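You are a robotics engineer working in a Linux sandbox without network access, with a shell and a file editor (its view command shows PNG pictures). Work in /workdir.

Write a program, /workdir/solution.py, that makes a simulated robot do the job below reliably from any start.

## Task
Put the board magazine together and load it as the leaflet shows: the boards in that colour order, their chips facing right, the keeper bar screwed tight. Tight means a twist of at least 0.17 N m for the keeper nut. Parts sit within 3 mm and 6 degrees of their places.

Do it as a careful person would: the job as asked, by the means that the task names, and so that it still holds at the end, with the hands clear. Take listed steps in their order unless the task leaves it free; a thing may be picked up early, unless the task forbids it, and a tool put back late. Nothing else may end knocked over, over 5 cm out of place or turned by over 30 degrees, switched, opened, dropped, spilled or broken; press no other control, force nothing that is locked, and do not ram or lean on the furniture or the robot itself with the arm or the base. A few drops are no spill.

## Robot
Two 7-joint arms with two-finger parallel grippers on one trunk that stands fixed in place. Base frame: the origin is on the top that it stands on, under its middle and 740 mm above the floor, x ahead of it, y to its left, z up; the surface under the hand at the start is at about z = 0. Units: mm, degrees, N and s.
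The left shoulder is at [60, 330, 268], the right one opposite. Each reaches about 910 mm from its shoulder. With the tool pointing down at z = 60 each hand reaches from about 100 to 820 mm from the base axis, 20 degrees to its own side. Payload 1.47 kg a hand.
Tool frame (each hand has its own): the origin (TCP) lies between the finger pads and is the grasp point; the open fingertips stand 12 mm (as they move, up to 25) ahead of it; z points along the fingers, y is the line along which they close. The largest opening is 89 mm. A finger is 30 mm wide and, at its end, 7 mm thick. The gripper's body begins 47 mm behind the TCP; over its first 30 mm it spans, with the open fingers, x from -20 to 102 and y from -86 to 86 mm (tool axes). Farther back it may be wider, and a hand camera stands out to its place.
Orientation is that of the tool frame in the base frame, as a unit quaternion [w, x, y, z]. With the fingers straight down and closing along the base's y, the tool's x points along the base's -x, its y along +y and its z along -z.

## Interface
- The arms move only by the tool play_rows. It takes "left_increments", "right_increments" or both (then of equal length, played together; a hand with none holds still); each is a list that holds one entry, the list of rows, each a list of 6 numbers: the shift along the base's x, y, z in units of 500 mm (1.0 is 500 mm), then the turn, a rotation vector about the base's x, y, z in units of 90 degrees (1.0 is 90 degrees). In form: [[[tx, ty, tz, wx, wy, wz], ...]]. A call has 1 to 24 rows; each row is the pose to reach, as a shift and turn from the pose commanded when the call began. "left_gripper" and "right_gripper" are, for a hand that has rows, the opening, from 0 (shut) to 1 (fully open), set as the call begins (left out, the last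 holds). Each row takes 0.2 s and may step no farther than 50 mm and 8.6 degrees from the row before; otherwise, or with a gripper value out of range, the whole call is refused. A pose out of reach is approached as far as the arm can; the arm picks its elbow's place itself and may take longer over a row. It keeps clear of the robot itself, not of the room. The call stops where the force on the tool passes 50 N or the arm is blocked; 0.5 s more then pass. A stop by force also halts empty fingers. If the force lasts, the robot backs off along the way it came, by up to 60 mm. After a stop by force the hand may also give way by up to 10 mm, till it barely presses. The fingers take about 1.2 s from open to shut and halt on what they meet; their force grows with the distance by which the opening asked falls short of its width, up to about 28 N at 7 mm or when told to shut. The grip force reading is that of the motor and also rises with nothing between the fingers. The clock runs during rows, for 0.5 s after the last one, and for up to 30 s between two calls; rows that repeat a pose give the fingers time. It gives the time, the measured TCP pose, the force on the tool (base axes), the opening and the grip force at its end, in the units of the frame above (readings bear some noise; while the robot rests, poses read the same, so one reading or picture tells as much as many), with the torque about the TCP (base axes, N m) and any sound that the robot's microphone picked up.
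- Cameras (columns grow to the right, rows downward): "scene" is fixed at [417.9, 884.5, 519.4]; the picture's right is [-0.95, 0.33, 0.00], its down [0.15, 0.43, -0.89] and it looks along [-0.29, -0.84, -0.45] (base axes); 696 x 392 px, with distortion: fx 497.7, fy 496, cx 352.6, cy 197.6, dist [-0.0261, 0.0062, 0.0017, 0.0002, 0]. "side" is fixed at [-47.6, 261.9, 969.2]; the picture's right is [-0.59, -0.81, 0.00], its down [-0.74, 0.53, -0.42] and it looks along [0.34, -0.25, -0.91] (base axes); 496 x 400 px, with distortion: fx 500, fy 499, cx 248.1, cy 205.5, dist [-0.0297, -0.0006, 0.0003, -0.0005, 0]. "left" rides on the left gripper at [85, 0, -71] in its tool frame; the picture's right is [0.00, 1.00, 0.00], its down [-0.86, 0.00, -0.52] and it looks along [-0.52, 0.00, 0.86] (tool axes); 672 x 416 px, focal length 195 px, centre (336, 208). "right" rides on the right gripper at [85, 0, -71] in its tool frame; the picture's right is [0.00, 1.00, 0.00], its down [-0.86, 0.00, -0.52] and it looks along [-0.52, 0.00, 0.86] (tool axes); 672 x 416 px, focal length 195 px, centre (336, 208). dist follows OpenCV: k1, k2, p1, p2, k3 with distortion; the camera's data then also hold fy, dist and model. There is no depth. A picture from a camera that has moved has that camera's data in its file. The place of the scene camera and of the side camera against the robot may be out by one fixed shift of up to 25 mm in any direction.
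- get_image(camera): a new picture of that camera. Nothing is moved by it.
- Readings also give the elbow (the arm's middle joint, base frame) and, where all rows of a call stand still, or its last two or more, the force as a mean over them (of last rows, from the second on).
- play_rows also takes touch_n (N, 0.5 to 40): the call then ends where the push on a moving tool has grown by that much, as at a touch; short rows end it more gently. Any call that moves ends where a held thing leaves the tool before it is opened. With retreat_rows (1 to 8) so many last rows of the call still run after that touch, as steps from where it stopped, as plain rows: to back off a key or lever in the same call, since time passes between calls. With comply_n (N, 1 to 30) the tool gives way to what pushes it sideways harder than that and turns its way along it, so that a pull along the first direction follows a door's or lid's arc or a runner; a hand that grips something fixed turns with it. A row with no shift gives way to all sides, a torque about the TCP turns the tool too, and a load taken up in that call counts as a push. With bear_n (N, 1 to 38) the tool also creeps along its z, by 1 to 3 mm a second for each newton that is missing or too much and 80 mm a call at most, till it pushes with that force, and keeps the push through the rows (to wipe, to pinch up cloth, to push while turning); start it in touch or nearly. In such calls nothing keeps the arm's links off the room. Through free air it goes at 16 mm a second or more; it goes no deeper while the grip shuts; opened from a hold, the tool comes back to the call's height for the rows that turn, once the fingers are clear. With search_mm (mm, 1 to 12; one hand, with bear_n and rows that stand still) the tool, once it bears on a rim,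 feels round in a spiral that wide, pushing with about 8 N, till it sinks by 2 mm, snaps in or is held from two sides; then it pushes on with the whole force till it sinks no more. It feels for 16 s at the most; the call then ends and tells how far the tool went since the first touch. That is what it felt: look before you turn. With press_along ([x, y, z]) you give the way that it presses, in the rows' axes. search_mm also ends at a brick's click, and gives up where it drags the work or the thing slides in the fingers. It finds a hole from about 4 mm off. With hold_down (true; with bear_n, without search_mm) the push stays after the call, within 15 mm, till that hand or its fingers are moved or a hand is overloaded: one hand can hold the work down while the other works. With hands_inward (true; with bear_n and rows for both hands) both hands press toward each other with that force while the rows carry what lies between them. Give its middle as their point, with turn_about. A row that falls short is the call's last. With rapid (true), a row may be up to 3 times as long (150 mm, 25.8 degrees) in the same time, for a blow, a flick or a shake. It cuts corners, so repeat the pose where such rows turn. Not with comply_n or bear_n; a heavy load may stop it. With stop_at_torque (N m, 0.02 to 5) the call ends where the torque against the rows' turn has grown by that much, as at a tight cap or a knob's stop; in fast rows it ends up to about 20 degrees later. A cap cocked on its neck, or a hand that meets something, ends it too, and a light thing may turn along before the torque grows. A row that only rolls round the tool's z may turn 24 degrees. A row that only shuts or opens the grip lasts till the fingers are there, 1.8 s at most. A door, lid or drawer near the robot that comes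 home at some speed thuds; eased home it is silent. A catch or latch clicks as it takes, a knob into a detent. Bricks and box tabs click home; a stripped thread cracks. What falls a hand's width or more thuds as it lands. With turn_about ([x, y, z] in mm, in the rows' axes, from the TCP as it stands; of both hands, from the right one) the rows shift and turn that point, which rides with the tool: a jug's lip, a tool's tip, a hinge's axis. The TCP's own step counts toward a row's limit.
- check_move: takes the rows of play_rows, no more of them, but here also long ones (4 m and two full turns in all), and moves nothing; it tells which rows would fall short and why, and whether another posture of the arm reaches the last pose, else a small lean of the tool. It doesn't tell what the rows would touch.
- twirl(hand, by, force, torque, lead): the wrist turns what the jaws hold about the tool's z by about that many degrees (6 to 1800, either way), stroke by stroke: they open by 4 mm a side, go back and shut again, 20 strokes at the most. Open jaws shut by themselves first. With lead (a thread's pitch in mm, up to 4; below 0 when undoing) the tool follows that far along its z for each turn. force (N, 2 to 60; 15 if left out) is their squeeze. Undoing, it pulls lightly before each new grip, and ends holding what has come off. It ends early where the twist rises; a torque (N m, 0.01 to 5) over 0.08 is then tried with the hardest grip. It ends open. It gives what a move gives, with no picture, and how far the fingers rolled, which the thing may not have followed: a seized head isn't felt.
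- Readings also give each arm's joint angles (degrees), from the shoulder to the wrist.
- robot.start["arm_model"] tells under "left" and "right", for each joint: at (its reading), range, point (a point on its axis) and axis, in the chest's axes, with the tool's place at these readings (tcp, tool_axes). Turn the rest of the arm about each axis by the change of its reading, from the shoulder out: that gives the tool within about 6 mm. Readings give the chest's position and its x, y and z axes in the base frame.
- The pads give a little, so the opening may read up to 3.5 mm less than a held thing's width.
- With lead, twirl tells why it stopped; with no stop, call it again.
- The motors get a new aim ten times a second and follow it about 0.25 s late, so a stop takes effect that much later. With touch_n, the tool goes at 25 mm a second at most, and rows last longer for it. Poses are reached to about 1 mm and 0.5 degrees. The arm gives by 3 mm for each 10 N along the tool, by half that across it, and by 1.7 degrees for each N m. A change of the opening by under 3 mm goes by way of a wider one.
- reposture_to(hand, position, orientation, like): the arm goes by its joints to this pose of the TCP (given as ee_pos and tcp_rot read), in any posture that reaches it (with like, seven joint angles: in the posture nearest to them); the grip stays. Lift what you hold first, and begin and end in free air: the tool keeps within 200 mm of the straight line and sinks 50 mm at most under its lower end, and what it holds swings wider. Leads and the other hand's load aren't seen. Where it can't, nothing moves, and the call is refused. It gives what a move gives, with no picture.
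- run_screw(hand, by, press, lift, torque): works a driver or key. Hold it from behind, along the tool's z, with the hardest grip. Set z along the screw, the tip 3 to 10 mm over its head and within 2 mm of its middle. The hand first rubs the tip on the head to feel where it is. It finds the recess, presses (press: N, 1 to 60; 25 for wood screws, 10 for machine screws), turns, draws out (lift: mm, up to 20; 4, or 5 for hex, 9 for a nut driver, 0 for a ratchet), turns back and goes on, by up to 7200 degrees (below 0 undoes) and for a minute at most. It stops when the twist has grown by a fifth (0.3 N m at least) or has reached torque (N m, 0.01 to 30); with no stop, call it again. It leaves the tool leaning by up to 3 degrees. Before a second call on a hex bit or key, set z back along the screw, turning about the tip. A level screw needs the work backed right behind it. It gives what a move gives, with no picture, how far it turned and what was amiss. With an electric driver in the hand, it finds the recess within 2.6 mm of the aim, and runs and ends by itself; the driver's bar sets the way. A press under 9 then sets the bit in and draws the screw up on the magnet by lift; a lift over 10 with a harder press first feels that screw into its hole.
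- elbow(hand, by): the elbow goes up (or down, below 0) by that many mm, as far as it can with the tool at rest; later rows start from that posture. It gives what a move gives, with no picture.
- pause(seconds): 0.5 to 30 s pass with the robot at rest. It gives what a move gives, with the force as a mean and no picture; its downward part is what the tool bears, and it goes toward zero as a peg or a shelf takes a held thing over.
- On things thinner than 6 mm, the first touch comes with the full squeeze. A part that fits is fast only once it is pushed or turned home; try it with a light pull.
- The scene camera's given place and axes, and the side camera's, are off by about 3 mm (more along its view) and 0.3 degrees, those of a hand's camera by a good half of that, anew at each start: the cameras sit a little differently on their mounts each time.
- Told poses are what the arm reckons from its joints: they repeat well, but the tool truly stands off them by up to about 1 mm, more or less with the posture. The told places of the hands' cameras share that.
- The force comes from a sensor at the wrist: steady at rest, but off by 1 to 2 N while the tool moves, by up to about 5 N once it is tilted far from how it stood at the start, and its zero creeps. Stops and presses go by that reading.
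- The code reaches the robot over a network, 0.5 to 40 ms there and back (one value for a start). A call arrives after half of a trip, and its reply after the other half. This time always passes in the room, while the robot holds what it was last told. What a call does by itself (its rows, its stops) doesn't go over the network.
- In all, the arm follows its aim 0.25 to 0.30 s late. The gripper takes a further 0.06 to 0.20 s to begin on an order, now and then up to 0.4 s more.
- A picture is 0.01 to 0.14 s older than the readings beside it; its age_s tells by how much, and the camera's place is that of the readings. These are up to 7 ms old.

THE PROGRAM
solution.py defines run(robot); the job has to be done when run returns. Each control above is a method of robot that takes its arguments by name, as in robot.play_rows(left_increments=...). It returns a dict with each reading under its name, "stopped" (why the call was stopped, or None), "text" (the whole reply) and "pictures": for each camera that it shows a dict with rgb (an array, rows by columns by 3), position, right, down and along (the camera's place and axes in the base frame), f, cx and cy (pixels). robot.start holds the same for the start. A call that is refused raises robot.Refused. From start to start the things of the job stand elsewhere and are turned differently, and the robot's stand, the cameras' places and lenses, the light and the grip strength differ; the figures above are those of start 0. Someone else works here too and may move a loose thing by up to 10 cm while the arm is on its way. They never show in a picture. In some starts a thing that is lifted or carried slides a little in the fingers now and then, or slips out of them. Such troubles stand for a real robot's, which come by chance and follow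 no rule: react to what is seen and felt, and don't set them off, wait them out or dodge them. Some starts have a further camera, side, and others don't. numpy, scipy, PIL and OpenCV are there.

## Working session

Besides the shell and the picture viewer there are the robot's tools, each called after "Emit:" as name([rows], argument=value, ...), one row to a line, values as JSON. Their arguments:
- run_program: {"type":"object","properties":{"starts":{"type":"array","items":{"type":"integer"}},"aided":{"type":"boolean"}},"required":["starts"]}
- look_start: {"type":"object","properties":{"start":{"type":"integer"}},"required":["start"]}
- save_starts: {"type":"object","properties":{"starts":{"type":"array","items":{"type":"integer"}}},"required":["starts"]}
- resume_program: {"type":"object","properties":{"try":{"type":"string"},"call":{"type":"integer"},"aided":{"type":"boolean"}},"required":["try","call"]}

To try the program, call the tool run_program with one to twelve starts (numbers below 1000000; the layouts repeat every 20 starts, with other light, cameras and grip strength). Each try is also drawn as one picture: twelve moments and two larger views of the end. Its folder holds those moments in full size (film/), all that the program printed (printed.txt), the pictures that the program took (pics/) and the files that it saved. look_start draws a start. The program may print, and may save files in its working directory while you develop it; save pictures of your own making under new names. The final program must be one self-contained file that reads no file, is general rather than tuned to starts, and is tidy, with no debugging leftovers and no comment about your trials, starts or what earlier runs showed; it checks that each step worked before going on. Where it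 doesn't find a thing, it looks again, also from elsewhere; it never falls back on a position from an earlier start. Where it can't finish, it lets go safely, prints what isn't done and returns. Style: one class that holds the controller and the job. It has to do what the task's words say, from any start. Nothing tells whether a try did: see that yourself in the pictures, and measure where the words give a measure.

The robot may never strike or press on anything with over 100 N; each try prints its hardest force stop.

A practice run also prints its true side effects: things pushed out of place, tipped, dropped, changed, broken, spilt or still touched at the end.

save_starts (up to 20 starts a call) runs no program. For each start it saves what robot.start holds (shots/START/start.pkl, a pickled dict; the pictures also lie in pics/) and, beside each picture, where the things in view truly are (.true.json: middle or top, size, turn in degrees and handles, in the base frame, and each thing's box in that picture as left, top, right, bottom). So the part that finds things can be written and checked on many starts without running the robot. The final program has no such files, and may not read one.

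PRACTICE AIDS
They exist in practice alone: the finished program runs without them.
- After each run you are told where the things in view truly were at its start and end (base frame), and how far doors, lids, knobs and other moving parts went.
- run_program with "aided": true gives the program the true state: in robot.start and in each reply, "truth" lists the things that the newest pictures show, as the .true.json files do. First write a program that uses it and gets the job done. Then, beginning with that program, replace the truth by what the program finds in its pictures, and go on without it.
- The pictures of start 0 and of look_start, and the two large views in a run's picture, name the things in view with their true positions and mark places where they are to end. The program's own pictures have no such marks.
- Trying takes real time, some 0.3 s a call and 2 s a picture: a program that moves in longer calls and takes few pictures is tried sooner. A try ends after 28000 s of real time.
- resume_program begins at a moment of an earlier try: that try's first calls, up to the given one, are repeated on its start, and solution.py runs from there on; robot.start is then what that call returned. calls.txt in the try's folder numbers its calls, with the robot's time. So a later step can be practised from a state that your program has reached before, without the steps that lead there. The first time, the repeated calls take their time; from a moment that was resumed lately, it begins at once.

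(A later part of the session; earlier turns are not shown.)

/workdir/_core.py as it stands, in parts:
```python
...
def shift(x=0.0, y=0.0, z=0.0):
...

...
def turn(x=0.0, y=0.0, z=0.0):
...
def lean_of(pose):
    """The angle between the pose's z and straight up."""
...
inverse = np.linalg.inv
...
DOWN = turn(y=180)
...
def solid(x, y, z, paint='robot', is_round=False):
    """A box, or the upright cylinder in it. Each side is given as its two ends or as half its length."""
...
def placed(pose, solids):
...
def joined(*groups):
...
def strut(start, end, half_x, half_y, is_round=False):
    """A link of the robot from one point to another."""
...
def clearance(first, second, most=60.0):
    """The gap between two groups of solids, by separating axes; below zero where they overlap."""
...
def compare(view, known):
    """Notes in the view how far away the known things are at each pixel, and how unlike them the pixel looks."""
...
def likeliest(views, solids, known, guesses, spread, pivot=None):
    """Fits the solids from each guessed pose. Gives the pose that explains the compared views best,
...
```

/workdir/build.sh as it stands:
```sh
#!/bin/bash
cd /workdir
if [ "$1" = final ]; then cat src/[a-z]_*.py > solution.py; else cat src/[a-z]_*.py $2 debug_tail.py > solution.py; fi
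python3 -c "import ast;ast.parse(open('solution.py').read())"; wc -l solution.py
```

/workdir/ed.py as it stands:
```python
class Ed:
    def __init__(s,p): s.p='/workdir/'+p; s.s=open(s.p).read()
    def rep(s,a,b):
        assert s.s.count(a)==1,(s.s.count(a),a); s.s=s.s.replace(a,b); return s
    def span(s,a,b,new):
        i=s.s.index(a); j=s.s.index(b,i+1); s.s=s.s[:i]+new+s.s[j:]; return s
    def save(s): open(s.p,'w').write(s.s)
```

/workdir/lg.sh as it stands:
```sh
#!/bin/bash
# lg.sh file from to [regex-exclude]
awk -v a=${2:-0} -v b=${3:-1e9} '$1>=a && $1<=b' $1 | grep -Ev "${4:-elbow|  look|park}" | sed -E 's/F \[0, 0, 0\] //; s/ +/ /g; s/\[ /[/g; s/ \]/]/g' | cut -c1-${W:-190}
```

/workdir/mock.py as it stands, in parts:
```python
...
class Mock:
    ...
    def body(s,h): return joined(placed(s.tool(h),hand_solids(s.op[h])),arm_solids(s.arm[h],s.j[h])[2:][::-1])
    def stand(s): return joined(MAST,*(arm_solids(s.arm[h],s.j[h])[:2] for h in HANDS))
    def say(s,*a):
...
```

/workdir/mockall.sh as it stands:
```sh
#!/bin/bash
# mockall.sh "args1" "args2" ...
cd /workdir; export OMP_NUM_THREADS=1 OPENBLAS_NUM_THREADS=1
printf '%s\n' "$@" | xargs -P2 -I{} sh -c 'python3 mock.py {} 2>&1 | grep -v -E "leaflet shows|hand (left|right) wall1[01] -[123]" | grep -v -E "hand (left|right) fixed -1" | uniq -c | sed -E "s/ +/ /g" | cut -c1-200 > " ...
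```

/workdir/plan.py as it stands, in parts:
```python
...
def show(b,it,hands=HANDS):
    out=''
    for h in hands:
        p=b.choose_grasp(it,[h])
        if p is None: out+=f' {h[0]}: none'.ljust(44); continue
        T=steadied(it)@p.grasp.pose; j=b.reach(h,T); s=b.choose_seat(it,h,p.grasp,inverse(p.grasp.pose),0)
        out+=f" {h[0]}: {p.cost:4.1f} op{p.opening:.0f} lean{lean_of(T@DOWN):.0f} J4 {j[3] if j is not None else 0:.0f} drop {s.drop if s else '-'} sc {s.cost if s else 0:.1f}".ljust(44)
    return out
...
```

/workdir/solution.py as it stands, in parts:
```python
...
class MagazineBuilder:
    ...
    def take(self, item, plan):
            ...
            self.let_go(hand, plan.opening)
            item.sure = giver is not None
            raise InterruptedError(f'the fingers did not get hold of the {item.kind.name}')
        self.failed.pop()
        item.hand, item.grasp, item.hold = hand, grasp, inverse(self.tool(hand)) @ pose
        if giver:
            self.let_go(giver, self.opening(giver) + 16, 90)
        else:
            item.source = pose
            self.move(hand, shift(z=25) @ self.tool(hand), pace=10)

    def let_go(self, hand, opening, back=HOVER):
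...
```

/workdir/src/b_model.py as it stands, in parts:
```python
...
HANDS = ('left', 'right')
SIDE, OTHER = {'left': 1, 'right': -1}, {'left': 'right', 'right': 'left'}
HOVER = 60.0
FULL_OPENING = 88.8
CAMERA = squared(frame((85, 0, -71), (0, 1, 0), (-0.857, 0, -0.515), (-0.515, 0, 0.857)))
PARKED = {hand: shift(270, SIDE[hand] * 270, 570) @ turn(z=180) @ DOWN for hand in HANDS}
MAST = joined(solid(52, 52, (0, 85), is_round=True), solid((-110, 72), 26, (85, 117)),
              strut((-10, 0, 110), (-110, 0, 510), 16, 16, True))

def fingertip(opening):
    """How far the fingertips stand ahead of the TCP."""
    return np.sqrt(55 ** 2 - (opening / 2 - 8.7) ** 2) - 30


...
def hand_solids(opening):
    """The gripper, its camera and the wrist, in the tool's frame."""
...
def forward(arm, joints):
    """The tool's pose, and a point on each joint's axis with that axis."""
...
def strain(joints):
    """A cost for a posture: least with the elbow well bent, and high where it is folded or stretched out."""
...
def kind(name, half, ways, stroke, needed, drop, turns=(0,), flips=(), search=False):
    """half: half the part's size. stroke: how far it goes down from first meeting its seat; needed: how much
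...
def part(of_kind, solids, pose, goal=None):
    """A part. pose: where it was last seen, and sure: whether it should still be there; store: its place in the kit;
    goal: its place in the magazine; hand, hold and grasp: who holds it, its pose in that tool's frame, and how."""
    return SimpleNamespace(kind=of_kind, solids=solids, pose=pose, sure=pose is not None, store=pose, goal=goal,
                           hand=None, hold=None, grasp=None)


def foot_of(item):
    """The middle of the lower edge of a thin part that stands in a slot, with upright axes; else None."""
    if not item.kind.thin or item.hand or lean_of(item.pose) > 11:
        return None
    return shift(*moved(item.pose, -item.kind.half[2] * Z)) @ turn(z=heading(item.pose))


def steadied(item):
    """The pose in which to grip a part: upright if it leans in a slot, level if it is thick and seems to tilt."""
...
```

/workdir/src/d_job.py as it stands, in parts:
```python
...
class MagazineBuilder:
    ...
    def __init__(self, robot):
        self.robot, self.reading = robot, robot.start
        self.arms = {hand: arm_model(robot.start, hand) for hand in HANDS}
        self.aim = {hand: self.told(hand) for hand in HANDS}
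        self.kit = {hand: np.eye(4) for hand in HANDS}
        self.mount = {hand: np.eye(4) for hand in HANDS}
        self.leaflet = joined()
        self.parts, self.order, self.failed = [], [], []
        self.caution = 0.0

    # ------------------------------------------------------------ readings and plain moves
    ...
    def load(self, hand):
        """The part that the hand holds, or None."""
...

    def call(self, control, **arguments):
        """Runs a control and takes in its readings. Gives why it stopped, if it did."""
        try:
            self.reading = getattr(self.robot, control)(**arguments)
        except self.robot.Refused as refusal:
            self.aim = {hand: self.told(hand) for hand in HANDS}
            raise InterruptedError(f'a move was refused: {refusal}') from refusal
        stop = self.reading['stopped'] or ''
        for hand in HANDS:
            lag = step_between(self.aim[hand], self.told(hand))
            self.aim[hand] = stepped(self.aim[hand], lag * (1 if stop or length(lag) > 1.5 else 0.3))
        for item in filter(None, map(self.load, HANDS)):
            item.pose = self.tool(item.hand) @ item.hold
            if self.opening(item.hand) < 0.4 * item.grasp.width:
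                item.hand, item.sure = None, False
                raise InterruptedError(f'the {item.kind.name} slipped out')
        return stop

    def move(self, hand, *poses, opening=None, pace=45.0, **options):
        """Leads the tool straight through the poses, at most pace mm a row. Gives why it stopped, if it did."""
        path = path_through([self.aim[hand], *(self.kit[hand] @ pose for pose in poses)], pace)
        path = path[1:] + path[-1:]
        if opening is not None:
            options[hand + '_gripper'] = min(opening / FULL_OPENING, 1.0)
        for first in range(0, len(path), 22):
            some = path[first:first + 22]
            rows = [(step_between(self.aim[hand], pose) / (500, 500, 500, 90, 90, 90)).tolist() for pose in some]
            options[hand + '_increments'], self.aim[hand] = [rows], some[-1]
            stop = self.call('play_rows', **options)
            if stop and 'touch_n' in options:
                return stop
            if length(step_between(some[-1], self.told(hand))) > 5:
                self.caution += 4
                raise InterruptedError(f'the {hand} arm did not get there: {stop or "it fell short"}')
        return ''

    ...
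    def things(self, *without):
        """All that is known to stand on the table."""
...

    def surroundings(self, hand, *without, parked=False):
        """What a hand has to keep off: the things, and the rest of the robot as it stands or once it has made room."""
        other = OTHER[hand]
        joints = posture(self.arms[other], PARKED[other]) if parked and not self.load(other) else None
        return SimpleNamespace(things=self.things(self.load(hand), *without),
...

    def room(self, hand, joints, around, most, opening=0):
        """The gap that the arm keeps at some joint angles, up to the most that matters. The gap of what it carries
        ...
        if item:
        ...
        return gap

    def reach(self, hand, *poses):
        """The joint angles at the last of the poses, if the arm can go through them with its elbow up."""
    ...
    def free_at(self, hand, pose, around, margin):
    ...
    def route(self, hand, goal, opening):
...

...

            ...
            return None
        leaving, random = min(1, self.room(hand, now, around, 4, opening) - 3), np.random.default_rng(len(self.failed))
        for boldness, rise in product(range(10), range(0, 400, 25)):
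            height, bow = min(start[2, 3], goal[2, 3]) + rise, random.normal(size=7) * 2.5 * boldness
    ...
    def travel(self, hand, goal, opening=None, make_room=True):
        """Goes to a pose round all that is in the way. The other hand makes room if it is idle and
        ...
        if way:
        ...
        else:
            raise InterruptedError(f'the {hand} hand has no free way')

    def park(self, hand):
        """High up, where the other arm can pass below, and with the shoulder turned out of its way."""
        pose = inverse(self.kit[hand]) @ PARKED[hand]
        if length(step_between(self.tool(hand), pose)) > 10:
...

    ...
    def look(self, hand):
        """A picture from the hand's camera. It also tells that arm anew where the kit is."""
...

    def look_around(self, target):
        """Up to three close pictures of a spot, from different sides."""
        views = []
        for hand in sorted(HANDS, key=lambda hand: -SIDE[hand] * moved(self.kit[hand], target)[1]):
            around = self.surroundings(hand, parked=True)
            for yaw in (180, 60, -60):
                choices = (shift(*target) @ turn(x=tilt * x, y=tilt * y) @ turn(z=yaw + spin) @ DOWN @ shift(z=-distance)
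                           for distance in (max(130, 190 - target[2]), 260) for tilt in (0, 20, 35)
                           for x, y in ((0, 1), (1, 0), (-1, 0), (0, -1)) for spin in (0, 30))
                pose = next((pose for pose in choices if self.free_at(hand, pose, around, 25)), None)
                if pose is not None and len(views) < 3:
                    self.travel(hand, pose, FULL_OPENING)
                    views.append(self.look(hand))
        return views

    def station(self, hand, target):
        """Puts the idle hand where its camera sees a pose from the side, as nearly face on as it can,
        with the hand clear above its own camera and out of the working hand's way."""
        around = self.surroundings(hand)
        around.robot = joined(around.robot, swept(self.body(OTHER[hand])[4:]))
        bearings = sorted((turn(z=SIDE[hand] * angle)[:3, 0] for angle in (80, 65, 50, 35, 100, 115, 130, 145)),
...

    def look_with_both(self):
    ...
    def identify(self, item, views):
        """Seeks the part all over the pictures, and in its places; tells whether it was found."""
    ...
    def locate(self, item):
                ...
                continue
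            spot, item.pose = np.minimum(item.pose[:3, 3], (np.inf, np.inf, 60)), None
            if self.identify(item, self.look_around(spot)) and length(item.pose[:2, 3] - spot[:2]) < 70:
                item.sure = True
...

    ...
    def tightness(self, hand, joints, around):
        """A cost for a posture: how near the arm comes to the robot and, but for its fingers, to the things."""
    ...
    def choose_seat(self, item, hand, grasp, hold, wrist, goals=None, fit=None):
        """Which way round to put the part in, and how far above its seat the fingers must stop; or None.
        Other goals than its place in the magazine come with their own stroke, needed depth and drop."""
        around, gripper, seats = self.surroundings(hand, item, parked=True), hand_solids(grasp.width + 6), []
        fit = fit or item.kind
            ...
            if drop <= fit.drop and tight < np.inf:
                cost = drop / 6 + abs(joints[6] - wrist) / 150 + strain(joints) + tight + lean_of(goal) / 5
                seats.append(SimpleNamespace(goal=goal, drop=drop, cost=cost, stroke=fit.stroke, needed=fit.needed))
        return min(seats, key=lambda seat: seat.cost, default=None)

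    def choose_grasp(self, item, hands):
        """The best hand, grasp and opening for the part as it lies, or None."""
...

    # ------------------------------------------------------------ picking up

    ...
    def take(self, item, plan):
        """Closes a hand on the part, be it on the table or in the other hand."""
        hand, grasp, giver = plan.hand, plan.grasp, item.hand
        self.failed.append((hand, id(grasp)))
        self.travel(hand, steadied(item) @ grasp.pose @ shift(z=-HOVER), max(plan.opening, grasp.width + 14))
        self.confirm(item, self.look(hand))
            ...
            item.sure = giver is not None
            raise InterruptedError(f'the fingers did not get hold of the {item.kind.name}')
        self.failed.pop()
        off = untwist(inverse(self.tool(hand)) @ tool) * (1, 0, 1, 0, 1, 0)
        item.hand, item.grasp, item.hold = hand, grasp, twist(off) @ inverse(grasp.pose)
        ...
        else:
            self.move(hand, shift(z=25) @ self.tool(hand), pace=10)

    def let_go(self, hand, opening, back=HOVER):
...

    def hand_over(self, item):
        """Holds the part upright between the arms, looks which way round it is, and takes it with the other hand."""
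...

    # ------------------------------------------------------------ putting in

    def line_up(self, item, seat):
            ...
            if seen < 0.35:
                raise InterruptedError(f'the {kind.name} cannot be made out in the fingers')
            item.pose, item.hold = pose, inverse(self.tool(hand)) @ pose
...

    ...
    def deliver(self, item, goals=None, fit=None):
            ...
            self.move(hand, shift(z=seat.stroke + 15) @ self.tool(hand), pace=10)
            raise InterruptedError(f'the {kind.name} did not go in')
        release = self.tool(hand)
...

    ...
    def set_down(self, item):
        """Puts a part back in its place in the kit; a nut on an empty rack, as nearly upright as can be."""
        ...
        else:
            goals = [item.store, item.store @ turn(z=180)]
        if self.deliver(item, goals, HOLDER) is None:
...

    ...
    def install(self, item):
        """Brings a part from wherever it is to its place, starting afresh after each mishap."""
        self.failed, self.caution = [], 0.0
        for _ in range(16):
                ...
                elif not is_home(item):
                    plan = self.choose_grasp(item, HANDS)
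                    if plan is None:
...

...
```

View /workdir/v/a.png

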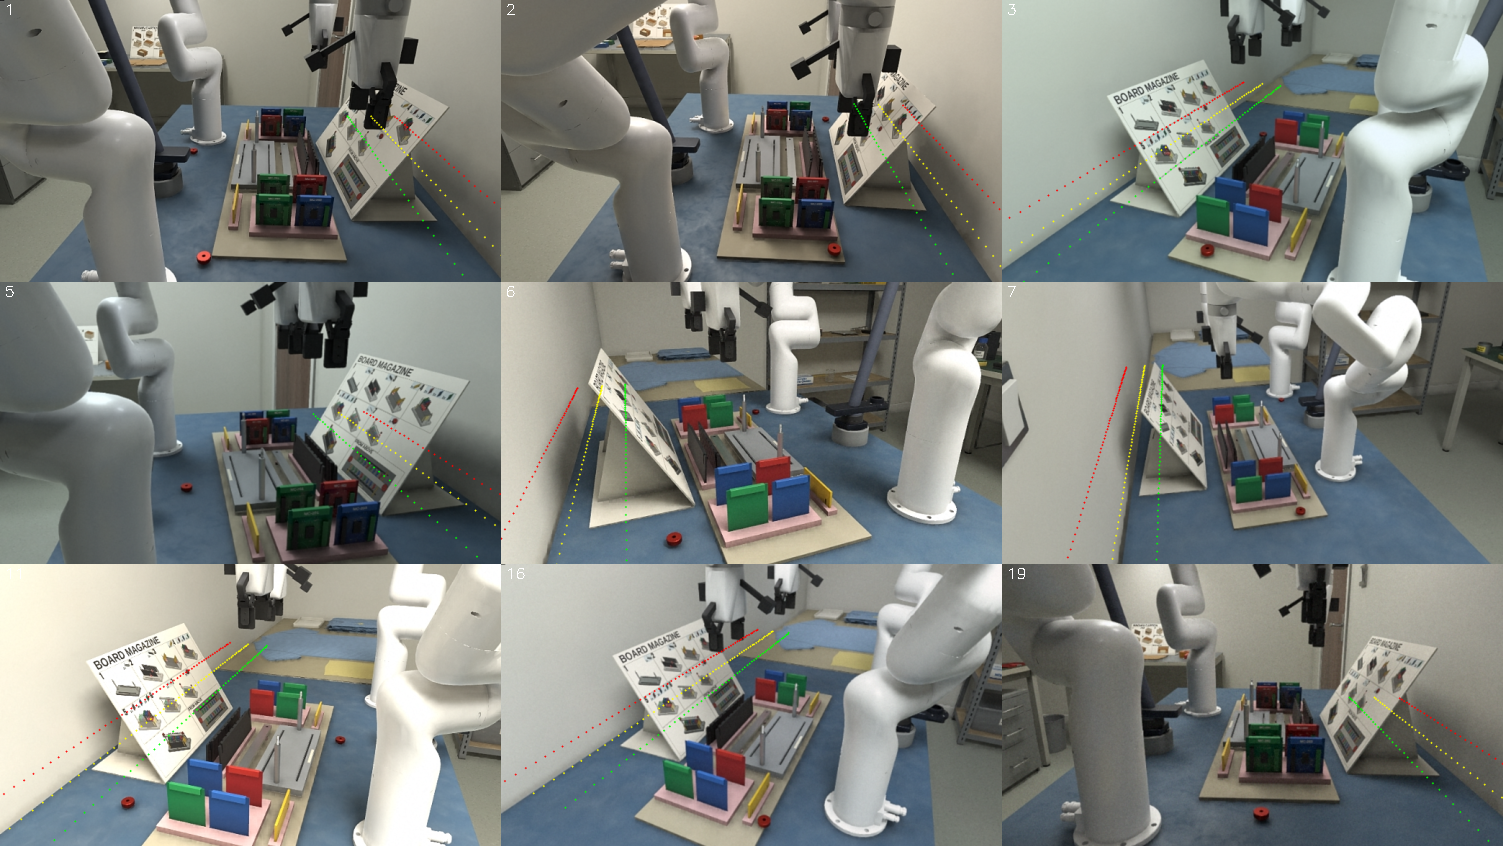

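```bash
cd /workdir
python3 - <<'E'
from ed import Ed
e=Ed('src/b_model.py')
e.span("PARKED = ","def fingertip",'''PARKED = np.array([30.0, -35.0, 0.0, 78.0, 0.0, 72.0, 0.0])
# The mast between the arms, and the room's wall behind the table.
STAND = joined(solid(52, 52, (0, 85), is_round=True), solid((-110, 72), 26, (85, 117)),
               strut((-10, 0, 110), (-110, 0, 510), 16, 16, True), solid((680, 720), 1500, (0, 1500)))


''')
e.save()
e=Ed('src/d_job.py')
e.s=e.s.replace('MAST','STAND')
e.rep("""        self.parts, self.order, self.failed = [], [], []
        self.caution = 0.0
""","""        self.parts, self.order = [], []
        self.setbacks, self.caution, self.random = 0, 0.0, np.random.default_rng(0)
""")
e.rep('''    def call(self, control''','''    def setback(self, what):
        """The error for a plan that did not work. After each one, plans are chosen with more variety."""
        self.setbacks += 1
        return InterruptedError(what)

    def variety(self):
        """A cost that is added by chance, so that a plan that failed is not simply repeated."""
        return self.random.uniform(0, 3 * self.setbacks)

    def call(self, control''')
e.rep("raise InterruptedError(f'a move was refused","raise self.setback(f'a move was refused")
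e.rep("raise InterruptedError(f'the {hand} arm did not get there","raise self.setback(f'the {hand} arm did not get there")
e.rep("raise InterruptedError(f'the {hand} hand has no free way')","raise self.setback(f'the {hand} hand has no free way')")
e.rep("raise InterruptedError(f'the fingers did not get hold","raise self.setback(f'the fingers did not get hold")
e.rep("raise InterruptedError(f'the {kind.name} did not go in')","raise self.setback(f'the {kind.name} did not go in')")
e.rep("raise InterruptedError(f'the {kind.name} cannot be made out","raise self.setback(f'the {kind.name} cannot be made out")
e.span("    def surroundings(","    def room(",'''    def surroundings(self, hand, *without, other=None):
        """What a hand has to keep off: the things, and the rest of the robot, with the other arm as it stands now
        or at some joint angles."""
        return SimpleNamespace(things=self.things(self.load(hand), *without),
                               robot=joined(placed(inverse(self.kit[hand]), STAND), self.body(OTHER[hand], other)))

''')
e.rep("""        leaving, random = min(1, self.room(hand, now, around, 4, opening) - 3), np.random.default_rng(len(self.failed))
""","""        leaving, random = min(1, self.room(hand, now, around, 4, opening) - 3), self.random
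""")
e.rep("inverse(self.kit[hand]) @ PARKED[hand]","inverse(self.kit[hand]) @ forward(self.arms[hand], PARKED)[0]")
e.rep("around = self.surroundings(hand, parked=True)","around = self.surroundings(hand, other=PARKED)")
e.rep("self.surroundings(hand, item, parked=True), hand_solids","self.surroundings(hand, item, other=PARKED), hand_solids")
e.rep("""                cost = drop / 6 + abs(joints[6] - wrist) / 150 + strain(joints) + tight + lean_of(goal) / 5
""","""                cost = (drop / 6 + abs(joints[6] - wrist) / 150 + strain(joints) + tight + lean_of(goal) / 5
                        + self.variety())
""")
e.span("    def choose_grasp(","    # ------------------------------------------------------------ picking",'''    def choose_opening(self, grasp, tool, obstacles):
        """How wide the fingers should be on their way to a grasp, with a cost for how tight that is; or None."""
        if clearance(placed(tool, hand_solids(grasp.width)), obstacles, 1) < -0.6:
            return None
        openings = []
        for slack in (18, 10, 4.5):
            opening = min(grasp.width + slack, FULL_OPENING)
            gap = min(clearance(placed(tool @ shift(z=-back), hand_solids(opening)), obstacles, 4)
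                      for back in (2.5, 15, 35, 60))
            if gap > -1.5:
                openings.append((8 / slack + (4 - gap) ** 2 / 2.5, opening))
        return min(openings, default=None)

    def choose_grasp(self, item, pose, hands, other=PARKED):
        """The best hand, grasp and opening for the part at a pose, or None. The other arm's joint angles are given.
        A grasp with which the part cannot be put in comes last, and never where the other hand holds the part."""
        around = {hand: self.surroundings(hand, item, other=other) for hand in hands}
        best = SimpleNamespace(cost=np.inf)
        ways = [(grasp.cost + lean_of(pose @ grasp.pose @ DOWN) / 20 + 40 * (not grasp.placing) + self.variety(), grasp)
                for grasp in item.kind.grasps if lean_of(pose @ grasp.pose @ DOWN) < 62]
        for cost, grasp in sorted(ways, key=lambda way: way[0]):
            tool = pose @ grasp.pose
            choice = self.choose_opening(grasp, tool, self.things(item)) if cost < best.cost else None
            for hand in hands if choice and cost + choice[0] < best.cost else ():
                stops = [tool @ shift(z=-HOVER), tool] + [shift(z=50) @ tool] * (not item.hand)
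                postures = [self.reach(hand, *stops[:count + 1]) for count in range(len(stops))]
                tight, joints = max(self.tightness(hand, joints, around[hand]) for joints in postures), postures[1]
                if tight == np.inf:
                    continue
                total = (cost + choice[0] + tight + strain(joints) + abs(joints[6] - self.joints(hand)[6]) / 400
                         + 2 * (SIDE[hand] * pose[1, 3] < -100))
                if total < best.cost and grasp.placing:
                    seat = self.choose_seat(item, hand, grasp, inverse(grasp.pose), joints[6])
                    total += seat.cost if seat else np.inf if item.hand else 40
                if total < best.cost and (grasp.placing or not item.hand):
                    best = SimpleNamespace(cost=total, hand=hand, grasp=grasp, opening=choice[1])
        return best if best.cost < np.inf else None

''')
e.rep("        self.failed.append((hand, id(grasp)))\n","")
e.rep("        self.failed.pop()\n","")
e.rep("plan = self.choose_grasp(item, HANDS)","plan = self.choose_grasp(item, steadied(item), HANDS)")
e.rep("self.failed, self.caution = [], 0.0","self.setbacks, self.caution = 0, 0.0")
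e.span("    def hand_over(","    # ------------------------------------------------------------ putting in",'''    def choose_meeting(self, item):
        """A pose in which the hand holds the part upright between the arms, such that the other can take it."""
        giver, taker = item.hand, OTHER[item.hand]
        around, spots = self.surroundings(giver, other=PARKED), []
        for x, y, z, yaw in product((300, 380), (60, -20, 140), (260, 330), range(0, 360, 30)):
            pose = inverse(self.kit[giver]) @ shift(x, -SIDE[giver] * y, z) @ turn(z=yaw)
            tool = pose @ inverse(item.hold)
            joints = self.reach(giver, tool, tool @ shift(z=-90)) if SIDE[giver] * tool[1, 2] < 0.1 else None
            if joints is not None and self.room(giver, joints, around, 31) > 30:
                cost = strain(joints) + abs(joints[4]) / 60 + 2 * SIDE[giver] * tool[1, 2] + self.variety()
                spots.append((cost, pose, tool))
        for _, pose, tool in sorted(spots, key=lambda spot: spot[0])[:25]:
            if self.free_at(giver, tool, around, 30) and self.choose_grasp(item, pose, [taker], self.reach(giver, tool)):
                return tool
        raise RuntimeError(f'the {item.kind.name} cannot be passed to the other hand')

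    def hand_over(self, item):
        """Holds the part upright between the arms, looks which way round it is, and takes it with the other hand."""
        giver, taker = item.hand, OTHER[item.hand]
        self.travel(giver, self.choose_meeting(item))
        self.station(taker, item.pose)
        views, known = self.look_with_both(), self.things(item)
        for view in views:
            compare(view, known)
        guesses = [item.pose @ flip for flip in (np.eye(4), *item.kind.flips)]
        item.pose = likeliest(views, item.solids, known, guesses, (3, 1, 3, 2, 4, 2), self.tool(giver))[0]
        item.hold = inverse(self.tool(giver)) @ item.pose
        plan = self.choose_grasp(item, item.pose, [taker], self.joints(giver))
        if plan is None:
            raise self.setback(f'the {item.kind.name} has to be held another way')
        self.take(item, plan)

''')
e.save()
e=Ed('mock.py'); e.s=e.s.replace('joined(MAST,','joined(STAND,'); e.save()
e=Ed('plan.py'); e.rep("b.choose_grasp(it,[h])","b.choose_grasp(it,steadied(it),[h])"); e.save()
E
time ./mockall.sh 7 '8 3:swing 15:up' '9 4:back 7:flat' '10 14:rim 2:flat' '12 3:flat 14:flat' ; tail m/out_7.txt m/out_8_* m/out_9_* m/out_10_* m/out_12_*
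```

```text
==> m/out_7.txt <==
 2 the right hand has no free way; trying again
 1 MOCK 981 hand left other -1.2 [ 20.8 -135. 180.6]
 1 the magazine is built, loaded and screwed tight
 1 7 sim 1186 real 196 pictures 138

==> m/out_8_3_swing_15_up.txt <==
 1 stopped, as the end plate cannot be set down. Not done: the end plates, the boards, the keeper bar, the keeper nuts
 3 the end plate cannot be set down
 1 8 sim 163 real 28 pictures 26

==> m/out_9_4_back_7_flat.txt <==
 1 the end plate slipped out; trying again
 1 MOCK 287 dropped board 287.399999999995 [ 25.1 -345. 21. 79.5 -50.1 -50.1]
 1 the board slipped out; trying again
 1 stopped, as the board cannot be passed to the other hand. Not done: the boards, the keeper bar, the keeper nuts
 3 the board cannot be set down
 1 9 sim 371 real 84 pictures 54

==> m/out_10_14_rim_2_flat.txt <==
 1 MOCK 106 dropped wall 106.30000000000071 [101.3 9.4 30. -55.7 -87.1 87.1]
 1 the wall slipped out; trying again
 1 the wall has to be held another way; trying again
 1 the board slipped out; trying again
 1 the magazine is built, loaded and screwed tight
 1 10 sim 1202 real 131 pictures 140

==> m/out_12_3_flat_14_flat.txt <==
 1 MOCK 140 dropped end plate 140.10000000000053 [-20.6 220.8 22.5 72.1 64.6 64.6]
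 1 the end plate slipped out; trying again
 1 stopped, as the end plate lies where no hand can take it. Not done: the end plates, the boards, the keeper bar, the keeper nuts
 1 12 sim 184 real 38 pictures 25
real	4m4.918s
user	7m53.460s
sys	0m2.991s
```

```bash
cd /workdir; wc -l src/*; grep -n "def " src/d_job.py | awk -F'def ' '{print $2}' | cut -d'(' -f1 | tr '\n' ' '; echo; W=260 ./lg.sh m/log9.txt 286 380 "  look|play_|repos|park" | head -20; grep -E "noroute" m/log7.txt | tail -2 | sed -E 's/ +/ /g' | cut -c1-300
```

```text
  186 src/a_geom.py
  261 src/b_model.py
  328 src/c_vision.py
  761 src/d_job.py
 1536 total
__init__ told tool joints opening load setback variety call move grip bear things body surroundings room reach free_at route passes leg raise_elbow travel park register assume look seek_kit overview look_around station look_with_both identify locate tightness choose_seat choose_opening choose_grasp confirm take let_go choose_meeting hand_over line_up lower height deliver inspect set_down put_in install tighten take_stock read_order read_racks across_walls build_walls fit_plates load_boards lay_bar screw_nuts clear_hands do_job run 
 287.0 46 MOCK dropped board 287.399999999995 [25.1 -345. 21. 79.5 -50.1 -50.1]
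 287.9 46 !! call the board slipped out
 287.9 46 LOCATE board11
 318.2 51 likeliest 3 10 [25. -344.9 21. 79.6 -50.2 -50.1] lean 90 0.99 12109
 346.7 55 likeliest 3 6 [25. -345. 20.9 79.7 -50.3 -50.] lean 90 1.0 10661
 346.7 55 locate gave None [25. -345. 20.9 79.7 -50.3 -50.]
 346.7 56 take board11 left cost 47.8 op 88.8 w 72 tip [0. -6. 14.] z [0. 0. -10.] x [-9. -4.3 -0.]
 365.3 57 likeliest 1 1 [25.2 -344.9 21. 79.7 -50.3 -50.] lean 90 0.85 6959
 368.9 57 MOCK gripped board [-13.8 -0.3 12.] 8
 370.9 57 HAND_OVER board11
 370.9 84 !! hand_over the board cannot be passed to the other hand
 370.9 84 SET_DOWN board11
 370.9 84 !! set_down the board cannot be set down
 370.9 84 SET_DOWN board11
 370.9 84 !! set_down the board cannot be set down
 370.9 84 SET_DOWN board11
 370.9 84 !! set_down the board cannot be set down
 859.0 151 noroute right from [ -93.3 -404.6 180.1] to [ -93.2 -403.9 179.1] [ 33. -61. -2. 167. 8. 91. 30.] room 30 piece 0 vs beige [56. 0. 4.] 20 | [ 29. -61. 1. 168. 10. 91. 118.] room 28.2 piece 0 vs beige [56. 0. 4.] 20 |
 922.8 166 noroute right from [ -93.7 -404.7 179.8] to [ -93.2 -404.5 179.1] [ 33. -62. -2. 168. 8. 91. 31.] room 30 piece 0 vs beige [56. 0. 4.] 20 | [ 29. -61. 1. 168. 10. 91. 118.] room 26.8 piece 0 vs beige [56. 0. 4.] 20 |
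```

```bash
cd /workdir; python3 - <<'E'
from ed import Ed
e=Ed('src/b_model.py')
e.rep('''    """A part. pose: where it was last seen, and sure: whether it should still be there; store: its place in the kit;
    goal: its place in the magazine; hand, hold and grasp: who holds it, its pose in that tool's frame, and how."""
    return SimpleNamespace(kind=of_kind, solids=solids, pose=pose, sure=pose is not None, store=pose, goal=goal,
                           hand=None, hold=None, grasp=None)
''','''    """A part. pose: where it was last seen, and sure: whether it should still be there; store: its place in the kit;
    goal: its place in the magazine; source: where it was last picked up; hand, hold and grasp: who holds it,
    its pose in that tool's frame, and how."""
    return SimpleNamespace(kind=of_kind, solids=solids, pose=pose, sure=pose is not None, store=pose, goal=goal,
                           source=pose, hand=None, hold=None, grasp=None)


def crowding(of_kind, grasp):
    """A cost for a first grasp: how little room it leaves for the other hand to take the part over."""
    giver = placed(grasp.pose, hand_solids(grasp.width))
    gap = max(clearance(giver, placed(other.pose, hand_solids(other.width + 14)), 20) - other.cost
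              for other in of_kind.grasps if other.placing and other.cost < 1.6)
    return (20 - gap) / 2 + 40 * (gap < 7)
''')
e.save()
e=Ed('src/d_job.py')
e.span("    def look_around(","    def station(",'''    def look_around(self, target):
        """Up to three close pictures of a spot, with the camera on another side in each."""
        views, around = [], {hand: self.surroundings(hand, other=PARKED) for hand in HANDS}
        last = None
        for yaw in (180, 60, -60):
            choices = []
            for hand, (x, y), spin, back in product(HANDS, ((0, 0), (25, 0), (-25, 0), (0, 25), (0, -25)), (0, 30), (0, 90)):
                distance = max(130, 190 - target[2]) + back
                pose = shift(*target) @ turn(x=x, y=y) @ turn(z=yaw + spin) @ DOWN @ shift(z=-distance)
                joints = self.reach(hand, pose)
                if joints is not None and self.room(hand, joints, around[hand], 31) > 30:
                    cost = 2 * strain(joints) + abs(x + y) / 25 + back / 40 + (hand != last) + self.variety()
                    choices.append((cost, hand, pose))
            if choices:
                _, last, pose = min(choices, key=lambda choice: choice[0])
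                self.travel(last, pose, FULL_OPENING)
                views.append(self.look(last))
        return views

''')
e.rep("""                if total < best.cost and (grasp.placing or not item.hand):
""","""                elif total < best.cost:
                    total += np.inf if item.hand else crowding(item.kind, grasp)
                if total < best.cost:
""")
e.rep("""        else:
            self.move(hand, shift(z=25) @ self.tool(hand), pace=10)""","""        else:
            item.source = pose
            self.move(hand, shift(z=25) @ self.tool(hand), pace=10)""")
e.rep("goals = [item.store, item.store @ turn(z=180)]","goals = [item.store, item.store @ turn(z=180), item.source]")
e.rep("""                return tool
        raise RuntimeError(f'the {item.kind.name} cannot be passed to the other hand')
""","""                return tool
        return None
""")
e.rep("""        self.travel(giver, self.choose_meeting(item))
""","""        meeting = self.choose_meeting(item)
        if meeting is None:
            self.setbacks += 1
            return self.set_down(item)
        self.travel(giver, meeting)
""")
e.rep("""            spot, item.pose = np.minimum(item.pose[:3, 3], (np.inf, np.inf, 60)), None
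            if self.identify(item, self.look_around(spot)) and""","""            spot = np.minimum(item.pose[:3, 3], (np.inf, np.inf, 60))
            views, item.pose = self.look_around(spot), None
            if self.identify(item, views) and""")
e.save()
E
time ./mockall.sh '9 4:back 7:flat' '14 15:up' '15 14:rim' '17 6:flat 12:flat'; tail m/out_9_* m/out_14_* m/out_15_* m/out_17_*
```

```text
==> m/out_9_4_back_7_flat.txt <==
 1 the end plate slipped out; trying again
 1 MOCK 308 dropped board 308.0999999999937 [ 149. -132.1 27.5 76.7 -56.2 -56.2]
 1 the board slipped out; trying again
 1 MOCK 670 hand right fixed -2.0 [93.2 -0.2 39.6]
 9 the right hand has no free way; trying again
 1 the magazine is built, loaded and screwed tight
 1 9 sim 1233 real 363 pictures 140

==> m/out_14_15_up.txt <==
 1 the keeper nut slipped out; trying again
 1 stopped, as the keeper nut lies where no hand can take it. Not done: the keeper nuts
 1 14 sim 869 real 155 pictures 118

==> m/out_15_14_rim.txt <==
 1 the keeper nut slipped out; trying again
 1 stopped, as the keeper nut cannot be set down. Not done: the keeper nuts
 3 the keeper nut cannot be set down
 1 15 sim 642 real 127 pictures 110

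==> m/out_17_6_flat_12_flat.txt <==
 1 MOCK 259 dropped board 258.9999999999957 [ 233.6 -255.4 3.5 -70.3 -67.6 67.6]
 1 the board slipped out; trying again
 1 MOCK 512 dropped board 511.89999999998537 [ 167.8 392.7 11.5 -32.6 -108.2 108.2]
 1 the board slipped out; trying again
 1 the magazine is built, loaded and screwed tight
 1 17 sim 1244 real 201 pictures 145
real	8m5.996s
user	13m9.726s
sys	0m4.202s
```

```bash
cd /workdir; ./build.sh
```

```text
1631 solution.py
```

Emit:
run_program(starts=[41,44,47,48,51,56])

```text
start 41: the program ran to its end; ended at 605 s after 344 calls; force stops 0; side effects: none; picture: runs/015_start41/film.png
truly, at the start (base frame, mm): grooved wall middle [394.0, 120.0, 44.0], turned -90.0 degrees; grooved wall middle [366.0, 120.0, 44.0], turned 90.0 degrees; green finished board middle [360.0, 396.0, 52.0], turned 0.0 degrees; green finished board middle [280.0, -84.0, 52.0], turned 0.0 degrees; blue finished board middle [360.0, -164.0, 52.0], turned 0.0 degrees; red finished board middle [280.0, 316.0, 52.0], turned 0.0 degrees; green finished board middle [280.0, -164.0, 52.0], turned 0.0 degrees; blue finished board middle [280.0, 396.0, 52.0], turned 0.0 degrees; blue finished board middle [360.0, 316.0, 52.0], turned 0.0 degrees; red finished board middle [360.0, -84.0, 52.0], turned 0.0 degrees; end plate middle [198.0, 345.0, 30.0], turned -90.0 degrees; end plate middle [198.0, -105.0, 30.0], turned -90.0 degrees; keeper bar middle [322.0, 120.0, 20.0], turned -90.0 degrees; keeper nut middle [34.0, 207.0, 7.0], turned -114.0 degrees; keeper nut middle [152.0, -248.0, 7.0], turned 1.0 degrees; board magazine leaflet middle [539.0, 98.0, 133.0], turned -87.0 degrees
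truly, at the end (base frame, mm): grooved wall middle [271.0, 120.0, 50.0], turned -90.0 degrees; grooved wall middle [197.0, 120.0, 50.0], turned 90.0 degrees; green finished board middle [234.0, 107.0, 72.0], turned 0.0 degrees; green finished board middle [234.0, 195.0, 72.0], turned 0.0 degrees; blue finished board middle [234.0, 151.0, 72.0], turned 0.0 degrees; red finished board middle [234.0, 41.0, 72.0], turned 0.0 degrees; green finished board middle [234.0, 173.0, 72.0], turned 0.0 degrees; blue finished board middle [234.0, 85.0, 72.0], turned 0.0 degrees; blue finished board middle [234.0, 63.0, 72.0], turned 0.0 degrees; red finished board middle [234.0, 129.0, 72.0], turned 0.0 degrees; end plate middle [234.0, 215.0, 64.0], turned 180.0 degrees; end plate middle [234.0, 25.0, 64.0], turned 0.0 degrees; keeper bar middle [322.0, 120.0, 20.0], turned -90.0 degrees; keeper nut middle [34.0, 207.0, 7.0], turned -114.0 degrees; keeper nut middle [152.0, -248.0, 7.0], turned 1.0 degrees
the leaflet shows green, green, blue, red, green, blue, blue, red
stopped, as the board lies where no hand can take it. Not done: the boards, the keeper bar, the keeper nuts

start 44: the program ran to its end; ended at 286 s after 99 calls; force stops 0; side effects: none; picture: runs/015_start44/film.png
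truly, at the start (base frame, mm): grooved wall middle [394.0, 120.0, 44.0], turned -90.0 degrees; grooved wall middle [366.0, 120.0, 44.0], turned 90.0 degrees; green finished board middle [360.0, 396.0, 52.0], turned 0.0 degrees; green finished board middle [280.0, -84.0, 52.0], turned 0.0 degrees; blue finished board middle [360.0, -164.0, 52.0], turned 0.0 degrees; red finished board middle [280.0, 316.0, 52.0], turned 0.0 degrees; green finished board middle [280.0, -164.0, 52.0], turned 0.0 degrees; blue finished board middle [280.0, 396.0, 52.0], turned 0.0 degrees; blue finished board middle [360.0, 316.0, 52.0], turned 0.0 degrees; red finished board middle [360.0, -84.0, 52.0], turned 0.0 degrees; end plate middle [198.0, 345.0, 30.0], turned -90.0 degrees; end plate middle [198.0, -105.0, 30.0], turned -90.0 degrees; keeper bar middle [322.0, 120.0, 20.0], turned -90.0 degrees; keeper nut middle [164.0, 488.0, 10.0], turned 6.0 degrees; keeper nut middle [70.0, -218.0, 7.0], turned -98.0 degrees; board magazine leaflet middle [542.0, 133.0, 133.0], turned -94.0 degrees
truly, at the end (base frame, mm): grooved wall middle [394.0, 120.0, 44.0], turned -90.0 degrees; grooved wall middle [366.0, 120.0, 44.0], turned 90.0 degrees; green finished board middle [360.0, 396.0, 52.0], turned 0.0 degrees; green finished board middle [280.0, -84.0, 52.0], turned 0.0 degrees; blue finished board middle [360.0, -164.0, 52.0], turned 0.0 degrees; red finished board middle [280.0, 316.0, 52.0], turned 0.0 degrees; green finished board middle [280.0, -164.0, 52.0], turned 0.0 degrees; blue finished board middle [280.0, 396.0, 52.0], turned 0.0 degrees; blue finished board middle [360.0, 316.0, 52.0], turned 0.0 degrees; red finished board middle [360.0, -84.0, 52.0], turned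 0.0 degrees; end plate middle [198.0, 345.0, 30.0], turned -90.0 degrees; end plate middle [198.0, -105.0, 30.0], turned -90.0 degrees; keeper bar middle [322.0, 120.0, 20.0], turned -90.0 degrees; keeper nut middle [164.0, 488.0, 10.0], turned 6.0 degrees; keeper nut middle [70.0, -218.0, 7.0], turned -98.0 degrees
the leaflet shows green, green, blue, red, green, blue, blue, red
the fingers did not get hold of the wall; trying again
stopped, as the wall is nowhere to be seen. Not done: the walls, the end plates, the boards, the keeper bar, the keeper nuts

start 47: the program ran to its end; ended at 296 s after 103 calls; force stops 0; side effects: none; picture: runs/015_start47/film.png
truly, at the start (base frame, mm): grooved wall middle [394.0, 170.0, 44.0], turned -90.0 degrees; grooved wall middle [366.0, 170.0, 44.0], turned 90.0 degrees; green finished board middle [360.0, 446.0, 52.0], turned 0.0 degrees; green finished board middle [280.0, -34.0, 52.0], turned 0.0 degrees; blue finished board middle [360.0, -114.0, 52.0], turned 0.0 degrees; red finished board middle [280.0, 366.0, 52.0], turned 0.0 degrees; green finished board middle [280.0, -114.0, 52.0], turned 0.0 degrees; blue finished board middle [280.0, 446.0, 52.0], turned 0.0 degrees; blue finished board middle [360.0, 366.0, 52.0], turned 0.0 degrees; red finished board middle [360.0, -34.0, 52.0], turned 0.0 degrees; end plate middle [198.0, 395.0, 30.0], turned -90.0 degrees; end plate middle [198.0, -55.0, 30.0], turned -90.0 degrees; keeper bar middle [322.0, 170.0, 20.0], turned -90.0 degrees; keeper nut middle [235.0, 512.0, 15.0], turned -152.0 degrees; keeper nut middle [78.0, -234.0, 7.0], turned -135.0 degrees; board magazine leaflet middle [551.0, 132.0, 133.0], turned -93.0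 degrees
truly, at the end (base frame, mm): grooved wall middle [394.0, 170.0, 44.0], turned -90.0 degrees; grooved wall middle [366.0, 170.0, 44.0], turned 90.0 degrees; green finished board middle [360.0, 446.0, 52.0], turned 0.0 degrees; green finished board middle [280.0, -34.0, 52.0], turned 0.0 degrees; blue finished board middle [360.0, -114.0, 52.0], turned 0.0 degrees; red finished board middle [280.0, 366.0, 52.0], turned 0.0 degrees; green finished board middle [280.0, -114.0, 52.0], turned 0.0 degrees; blue finished board middle [280.0, 446.0, 52.0], turned 0.0 degrees; blue finished board middle [360.0, 366.0, 52.0], turned 0.0 degrees; red finished board middle [360.0, -34.0, 52.0], turned 0.0 degrees; end plate middle [198.0, 395.0, 30.0], turned -90.0 degrees; end plate middle [198.0, -55.0, 30.0], turned -90.0 degrees; keeper bar middle [322.0, 170.0, 20.0], turned -90.0 degrees; keeper nut middle [235.0, 512.0, 15.0], turned -152.0 degrees; keeper nut middle [78.0, -234.0, 7.0], turned -135.0 degrees
the leaflet shows green, green, blue, red, green, blue, blue, red
the fingers did not get hold of the wall; trying again
stopped, as the wall is nowhere to be seen. Not done: the walls, the end plates, the boards, the keeper bar, the keeper nuts

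start 48: the program ran to its end; ended at 737 s after 386 calls; force stops 0; side effects: none; picture: runs/015_start48/film.png
truly, at the start (base frame, mm): grooved wall middle [394.0, 120.0, 44.0], turned -90.0 degrees; grooved wall middle [366.0, 120.0, 44.0], turned 90.0 degrees; green finished board middle [360.0, 396.0, 52.0], turned 0.0 degrees; green finished board middle [280.0, -84.0, 52.0], turned 0.0 degrees; blue finished board middle [360.0, -164.0, 52.0], turned 0.0 degrees; red finished board middle [280.0, 316.0, 52.0], turned 0.0 degrees; green finished board middle [280.0, -164.0, 52.0], turned 0.0 degrees; blue finished board middle [280.0, 396.0, 52.0], turned 0.0 degrees; blue finished board middle [360.0, 316.0, 52.0], turned 0.0 degrees; red finished board middle [360.0, -84.0, 52.0], turned 0.0 degrees; end plate middle [198.0, 345.0, 30.0], turned -90.0 degrees; end plate middle [198.0, -105.0, 30.0], turned -90.0 degrees; keeper bar middle [322.0, 120.0, 20.0], turned -90.0 degrees; keeper nut middle [282.0, 524.0, 7.0], turned 108.0 degrees; keeper nut middle [151.0, -66.0, 7.0], turned -158.0 degrees; board magazine leaflet middle [552.0, 83.0, 133.0], turned -88.0 degrees
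truly, at the end (base frame, mm): grooved wall middle [271.0, 120.0, 50.0], turned -90.0 degrees; grooved wall middle [197.0, 120.0, 50.0], turned 90.0 degrees; green finished board middle [234.0, 107.0, 72.0], turned 0.0 degrees; green finished board middle [234.0, 195.0, 72.0], turned 0.0 degrees; blue finished board middle [234.0, 151.0, 72.0], turned 0.0 degrees; red finished board middle [234.0, 42.0, 72.0], turned 0.0 degrees; green finished board middle [234.0, 173.0, 72.0], turned 0.0 degrees; blue finished board middle [234.0, 85.0, 72.0], turned 0.0 degrees; blue finished board middle [235.0, 63.0, 72.0], turned 0.0 degrees; red finished board middle [234.0, 129.0, 72.0], turned 0.0 degrees; end plate middle [234.0, 215.0, 64.0], turned 180.0 degrees; end plate middle [234.0, 25.0, 64.0], turned 0.0 degrees; keeper bar middle [322.0, 120.0, 20.0], turned -90.0 degrees; keeper nut middle [282.0, 524.0, 7.0], turned 108.0 degrees; keeper nut middle [151.0, -66.0, 7.0], turned -158.0 degrees
the leaflet shows green, green, blue, red, green, blue, blue, red
the fingers did not get hold of the board; trying again
stopped, as the board lies where no hand can take it. Not done: the boards, the keeper bar, the keeper nuts

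start 51: the program ran to its end; ended at 190 s after 80 calls; force stops 0; side effects: none; picture: runs/015_start51/film.png
truly, at the start (base frame, mm): grooved wall middle [444.0, 120.0, 44.0], turned -90.0 degrees; grooved wall middle [416.0, 120.0, 44.0], turned 90.0 degrees; green finished board middle [410.0, 396.0, 52.0], turned 0.0 degrees; green finished board middle [330.0, -84.0, 52.0], turned 0.0 degrees; blue finished board middle [410.0, -164.0, 52.0], turned 0.0 degrees; red finished board middle [330.0, 316.0, 52.0], turned 0.0 degrees; green finished board middle [330.0, -164.0, 52.0], turned 0.0 degrees; blue finished board middle [330.0, 396.0, 52.0], turned 0.0 degrees; blue finished board middle [410.0, 316.0, 52.0], turned 0.0 degrees; red finished board middle [410.0, -84.0, 52.0], turned 0.0 degrees; end plate middle [248.0, 345.0, 30.0], turned -90.0 degrees; end plate middle [248.0, -105.0, 30.0], turned -90.0 degrees; keeper bar middle [372.0, 120.0, 20.0], turned -90.0 degrees; keeper nut middle [553.0, 373.0, 7.0], turned 87.0 degrees; keeper nut middle [176.0, -14.0, 7.0], turned -128.0 degrees; magazine base middle [284.0, 120.0, 72.0], turned -90.0 degrees
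truly, at the end (base frame, mm): grooved wall middle [369.0, 119.0, 35.0], turned -90.0 degrees; grooved wall middle [247.0, 120.0, 50.0], turned 90.0 degrees; green finished board middle [410.0, 395.0, 52.0], turned 0.0 degrees; green finished board middle [330.0, -85.0, 52.0], turned 0.0 degrees; blue finished board middle [410.0, -165.0, 52.0], turned 0.0 degrees; red finished board middle [330.0, 315.0, 52.0], turned 0.0 degrees; green finished board middle [330.0, -165.0, 52.0], turned 0.0 degrees; blue finished board middle [330.0, 395.0, 52.0], turned 0.0 degrees; blue finished board middle [410.0, 315.0, 52.0], turned 0.0 degrees; red finished board middle [410.0, -85.0, 52.0], turned 0.0 degrees; end plate middle [248.0, 345.0, 30.0], turned -90.0 degrees; end plate middle [248.0, -105.0, 30.0], turned -90.0 degrees; keeper bar middle [373.0, 120.0, 20.0], turned -90.0 degrees; keeper nut middle [553.0, 373.0, 7.0], turned 87.0 degrees; keeper nut middle [176.0, -14.0, 7.0], turned -128.0 degrees
the leaflet shows green, green, blue, red, green, blue, blue, red
the wall slipped out; trying again
stopped, as the wall lies where no hand can take it. Not done: the walls, the end plates, the boards, the keeper bar, the keeper nuts

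start 56: the program ran to its end; ended at 257 s after 91 calls; force stops 0; side effects: none; picture: runs/015_start56/film.png
truly, at the start (base frame, mm): grooved wall middle [444.0, 170.0, 44.0], turned -90.0 degrees; grooved wall middle [416.0, 170.0, 44.0], turned 90.0 degrees; green finished board middle [410.0, 446.0, 52.0], turned 0.0 degrees; green finished board middle [330.0, -34.0, 52.0], turned 0.0 degrees; blue finished board middle [410.0, -114.0, 52.0], turned 0.0 degrees; red finished board middle [330.0, 366.0, 52.0], turned 0.0 degrees; green finished board middle [330.0, -114.0, 52.0], turned 0.0 degrees; blue finished board middle [330.0, 446.0, 52.0], turned 0.0 degrees; blue finished board middle [410.0, 366.0, 52.0], turned 0.0 degrees; red finished board middle [410.0, -34.0, 52.0], turned 0.0 degrees; end plate middle [248.0, 395.0, 30.0], turned -90.0 degrees; end plate middle [248.0, -55.0, 30.0], turned -90.0 degrees; keeper bar middle [372.0, 170.0, 20.0], turned -90.0 degrees; keeper nut middle [218.0, 442.0, 15.0], turned 86.0 degrees; keeper nut middle [93.0, 87.0, 7.0], turned 150.0 degrees; magazine base middle [284.0, 170.0, 72.0], turned -90.0 degrees
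truly, at the end (base frame, mm): grooved wall middle [444.0, 170.0, 44.0], turned -90.0 degrees; grooved wall middle [416.0, 170.0, 44.0], turned 90.0 degrees; green finished board middle [410.0, 446.0, 52.0], turned 0.0 degrees; green finished board middle [330.0, -34.0, 52.0], turned 0.0 degrees; blue finished board middle [410.0, -114.0, 52.0], turned 0.0 degrees; red finished board middle [330.0, 366.0, 52.0], turned 0.0 degrees; green finished board middle [330.0, -114.0, 52.0], turned 0.0 degrees; blue finished board middle [330.0, 446.0, 52.0], turned 0.0 degrees; blue finished board middle [410.0, 366.0, 52.0], turned 0.0 degrees; red finished board middle [410.0, -34.0, 52.0], turned 0.0 degrees; end plate middle [248.0, 395.0, 30.0], turned -90.0 degrees; end plate middle [248.0, -55.0, 30.0], turned -90.0 degrees; keeper bar middle [372.0, 170.0, 20.0], turned -90.0 degrees; keeper nut middle [218.0, 442.0, 15.0], turned 86.0 degrees; keeper nut middle [93.0, 87.0, 7.0], turned 150.0 degrees
the leaflet shows green, green, blue, red, green, blue, blue, red
the fingers did not get hold of the wall; trying again
stopped, as the wall is nowhere to be seen. Not done: the walls, the end plates, the boards, the keeper bar, the keeper nuts
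```

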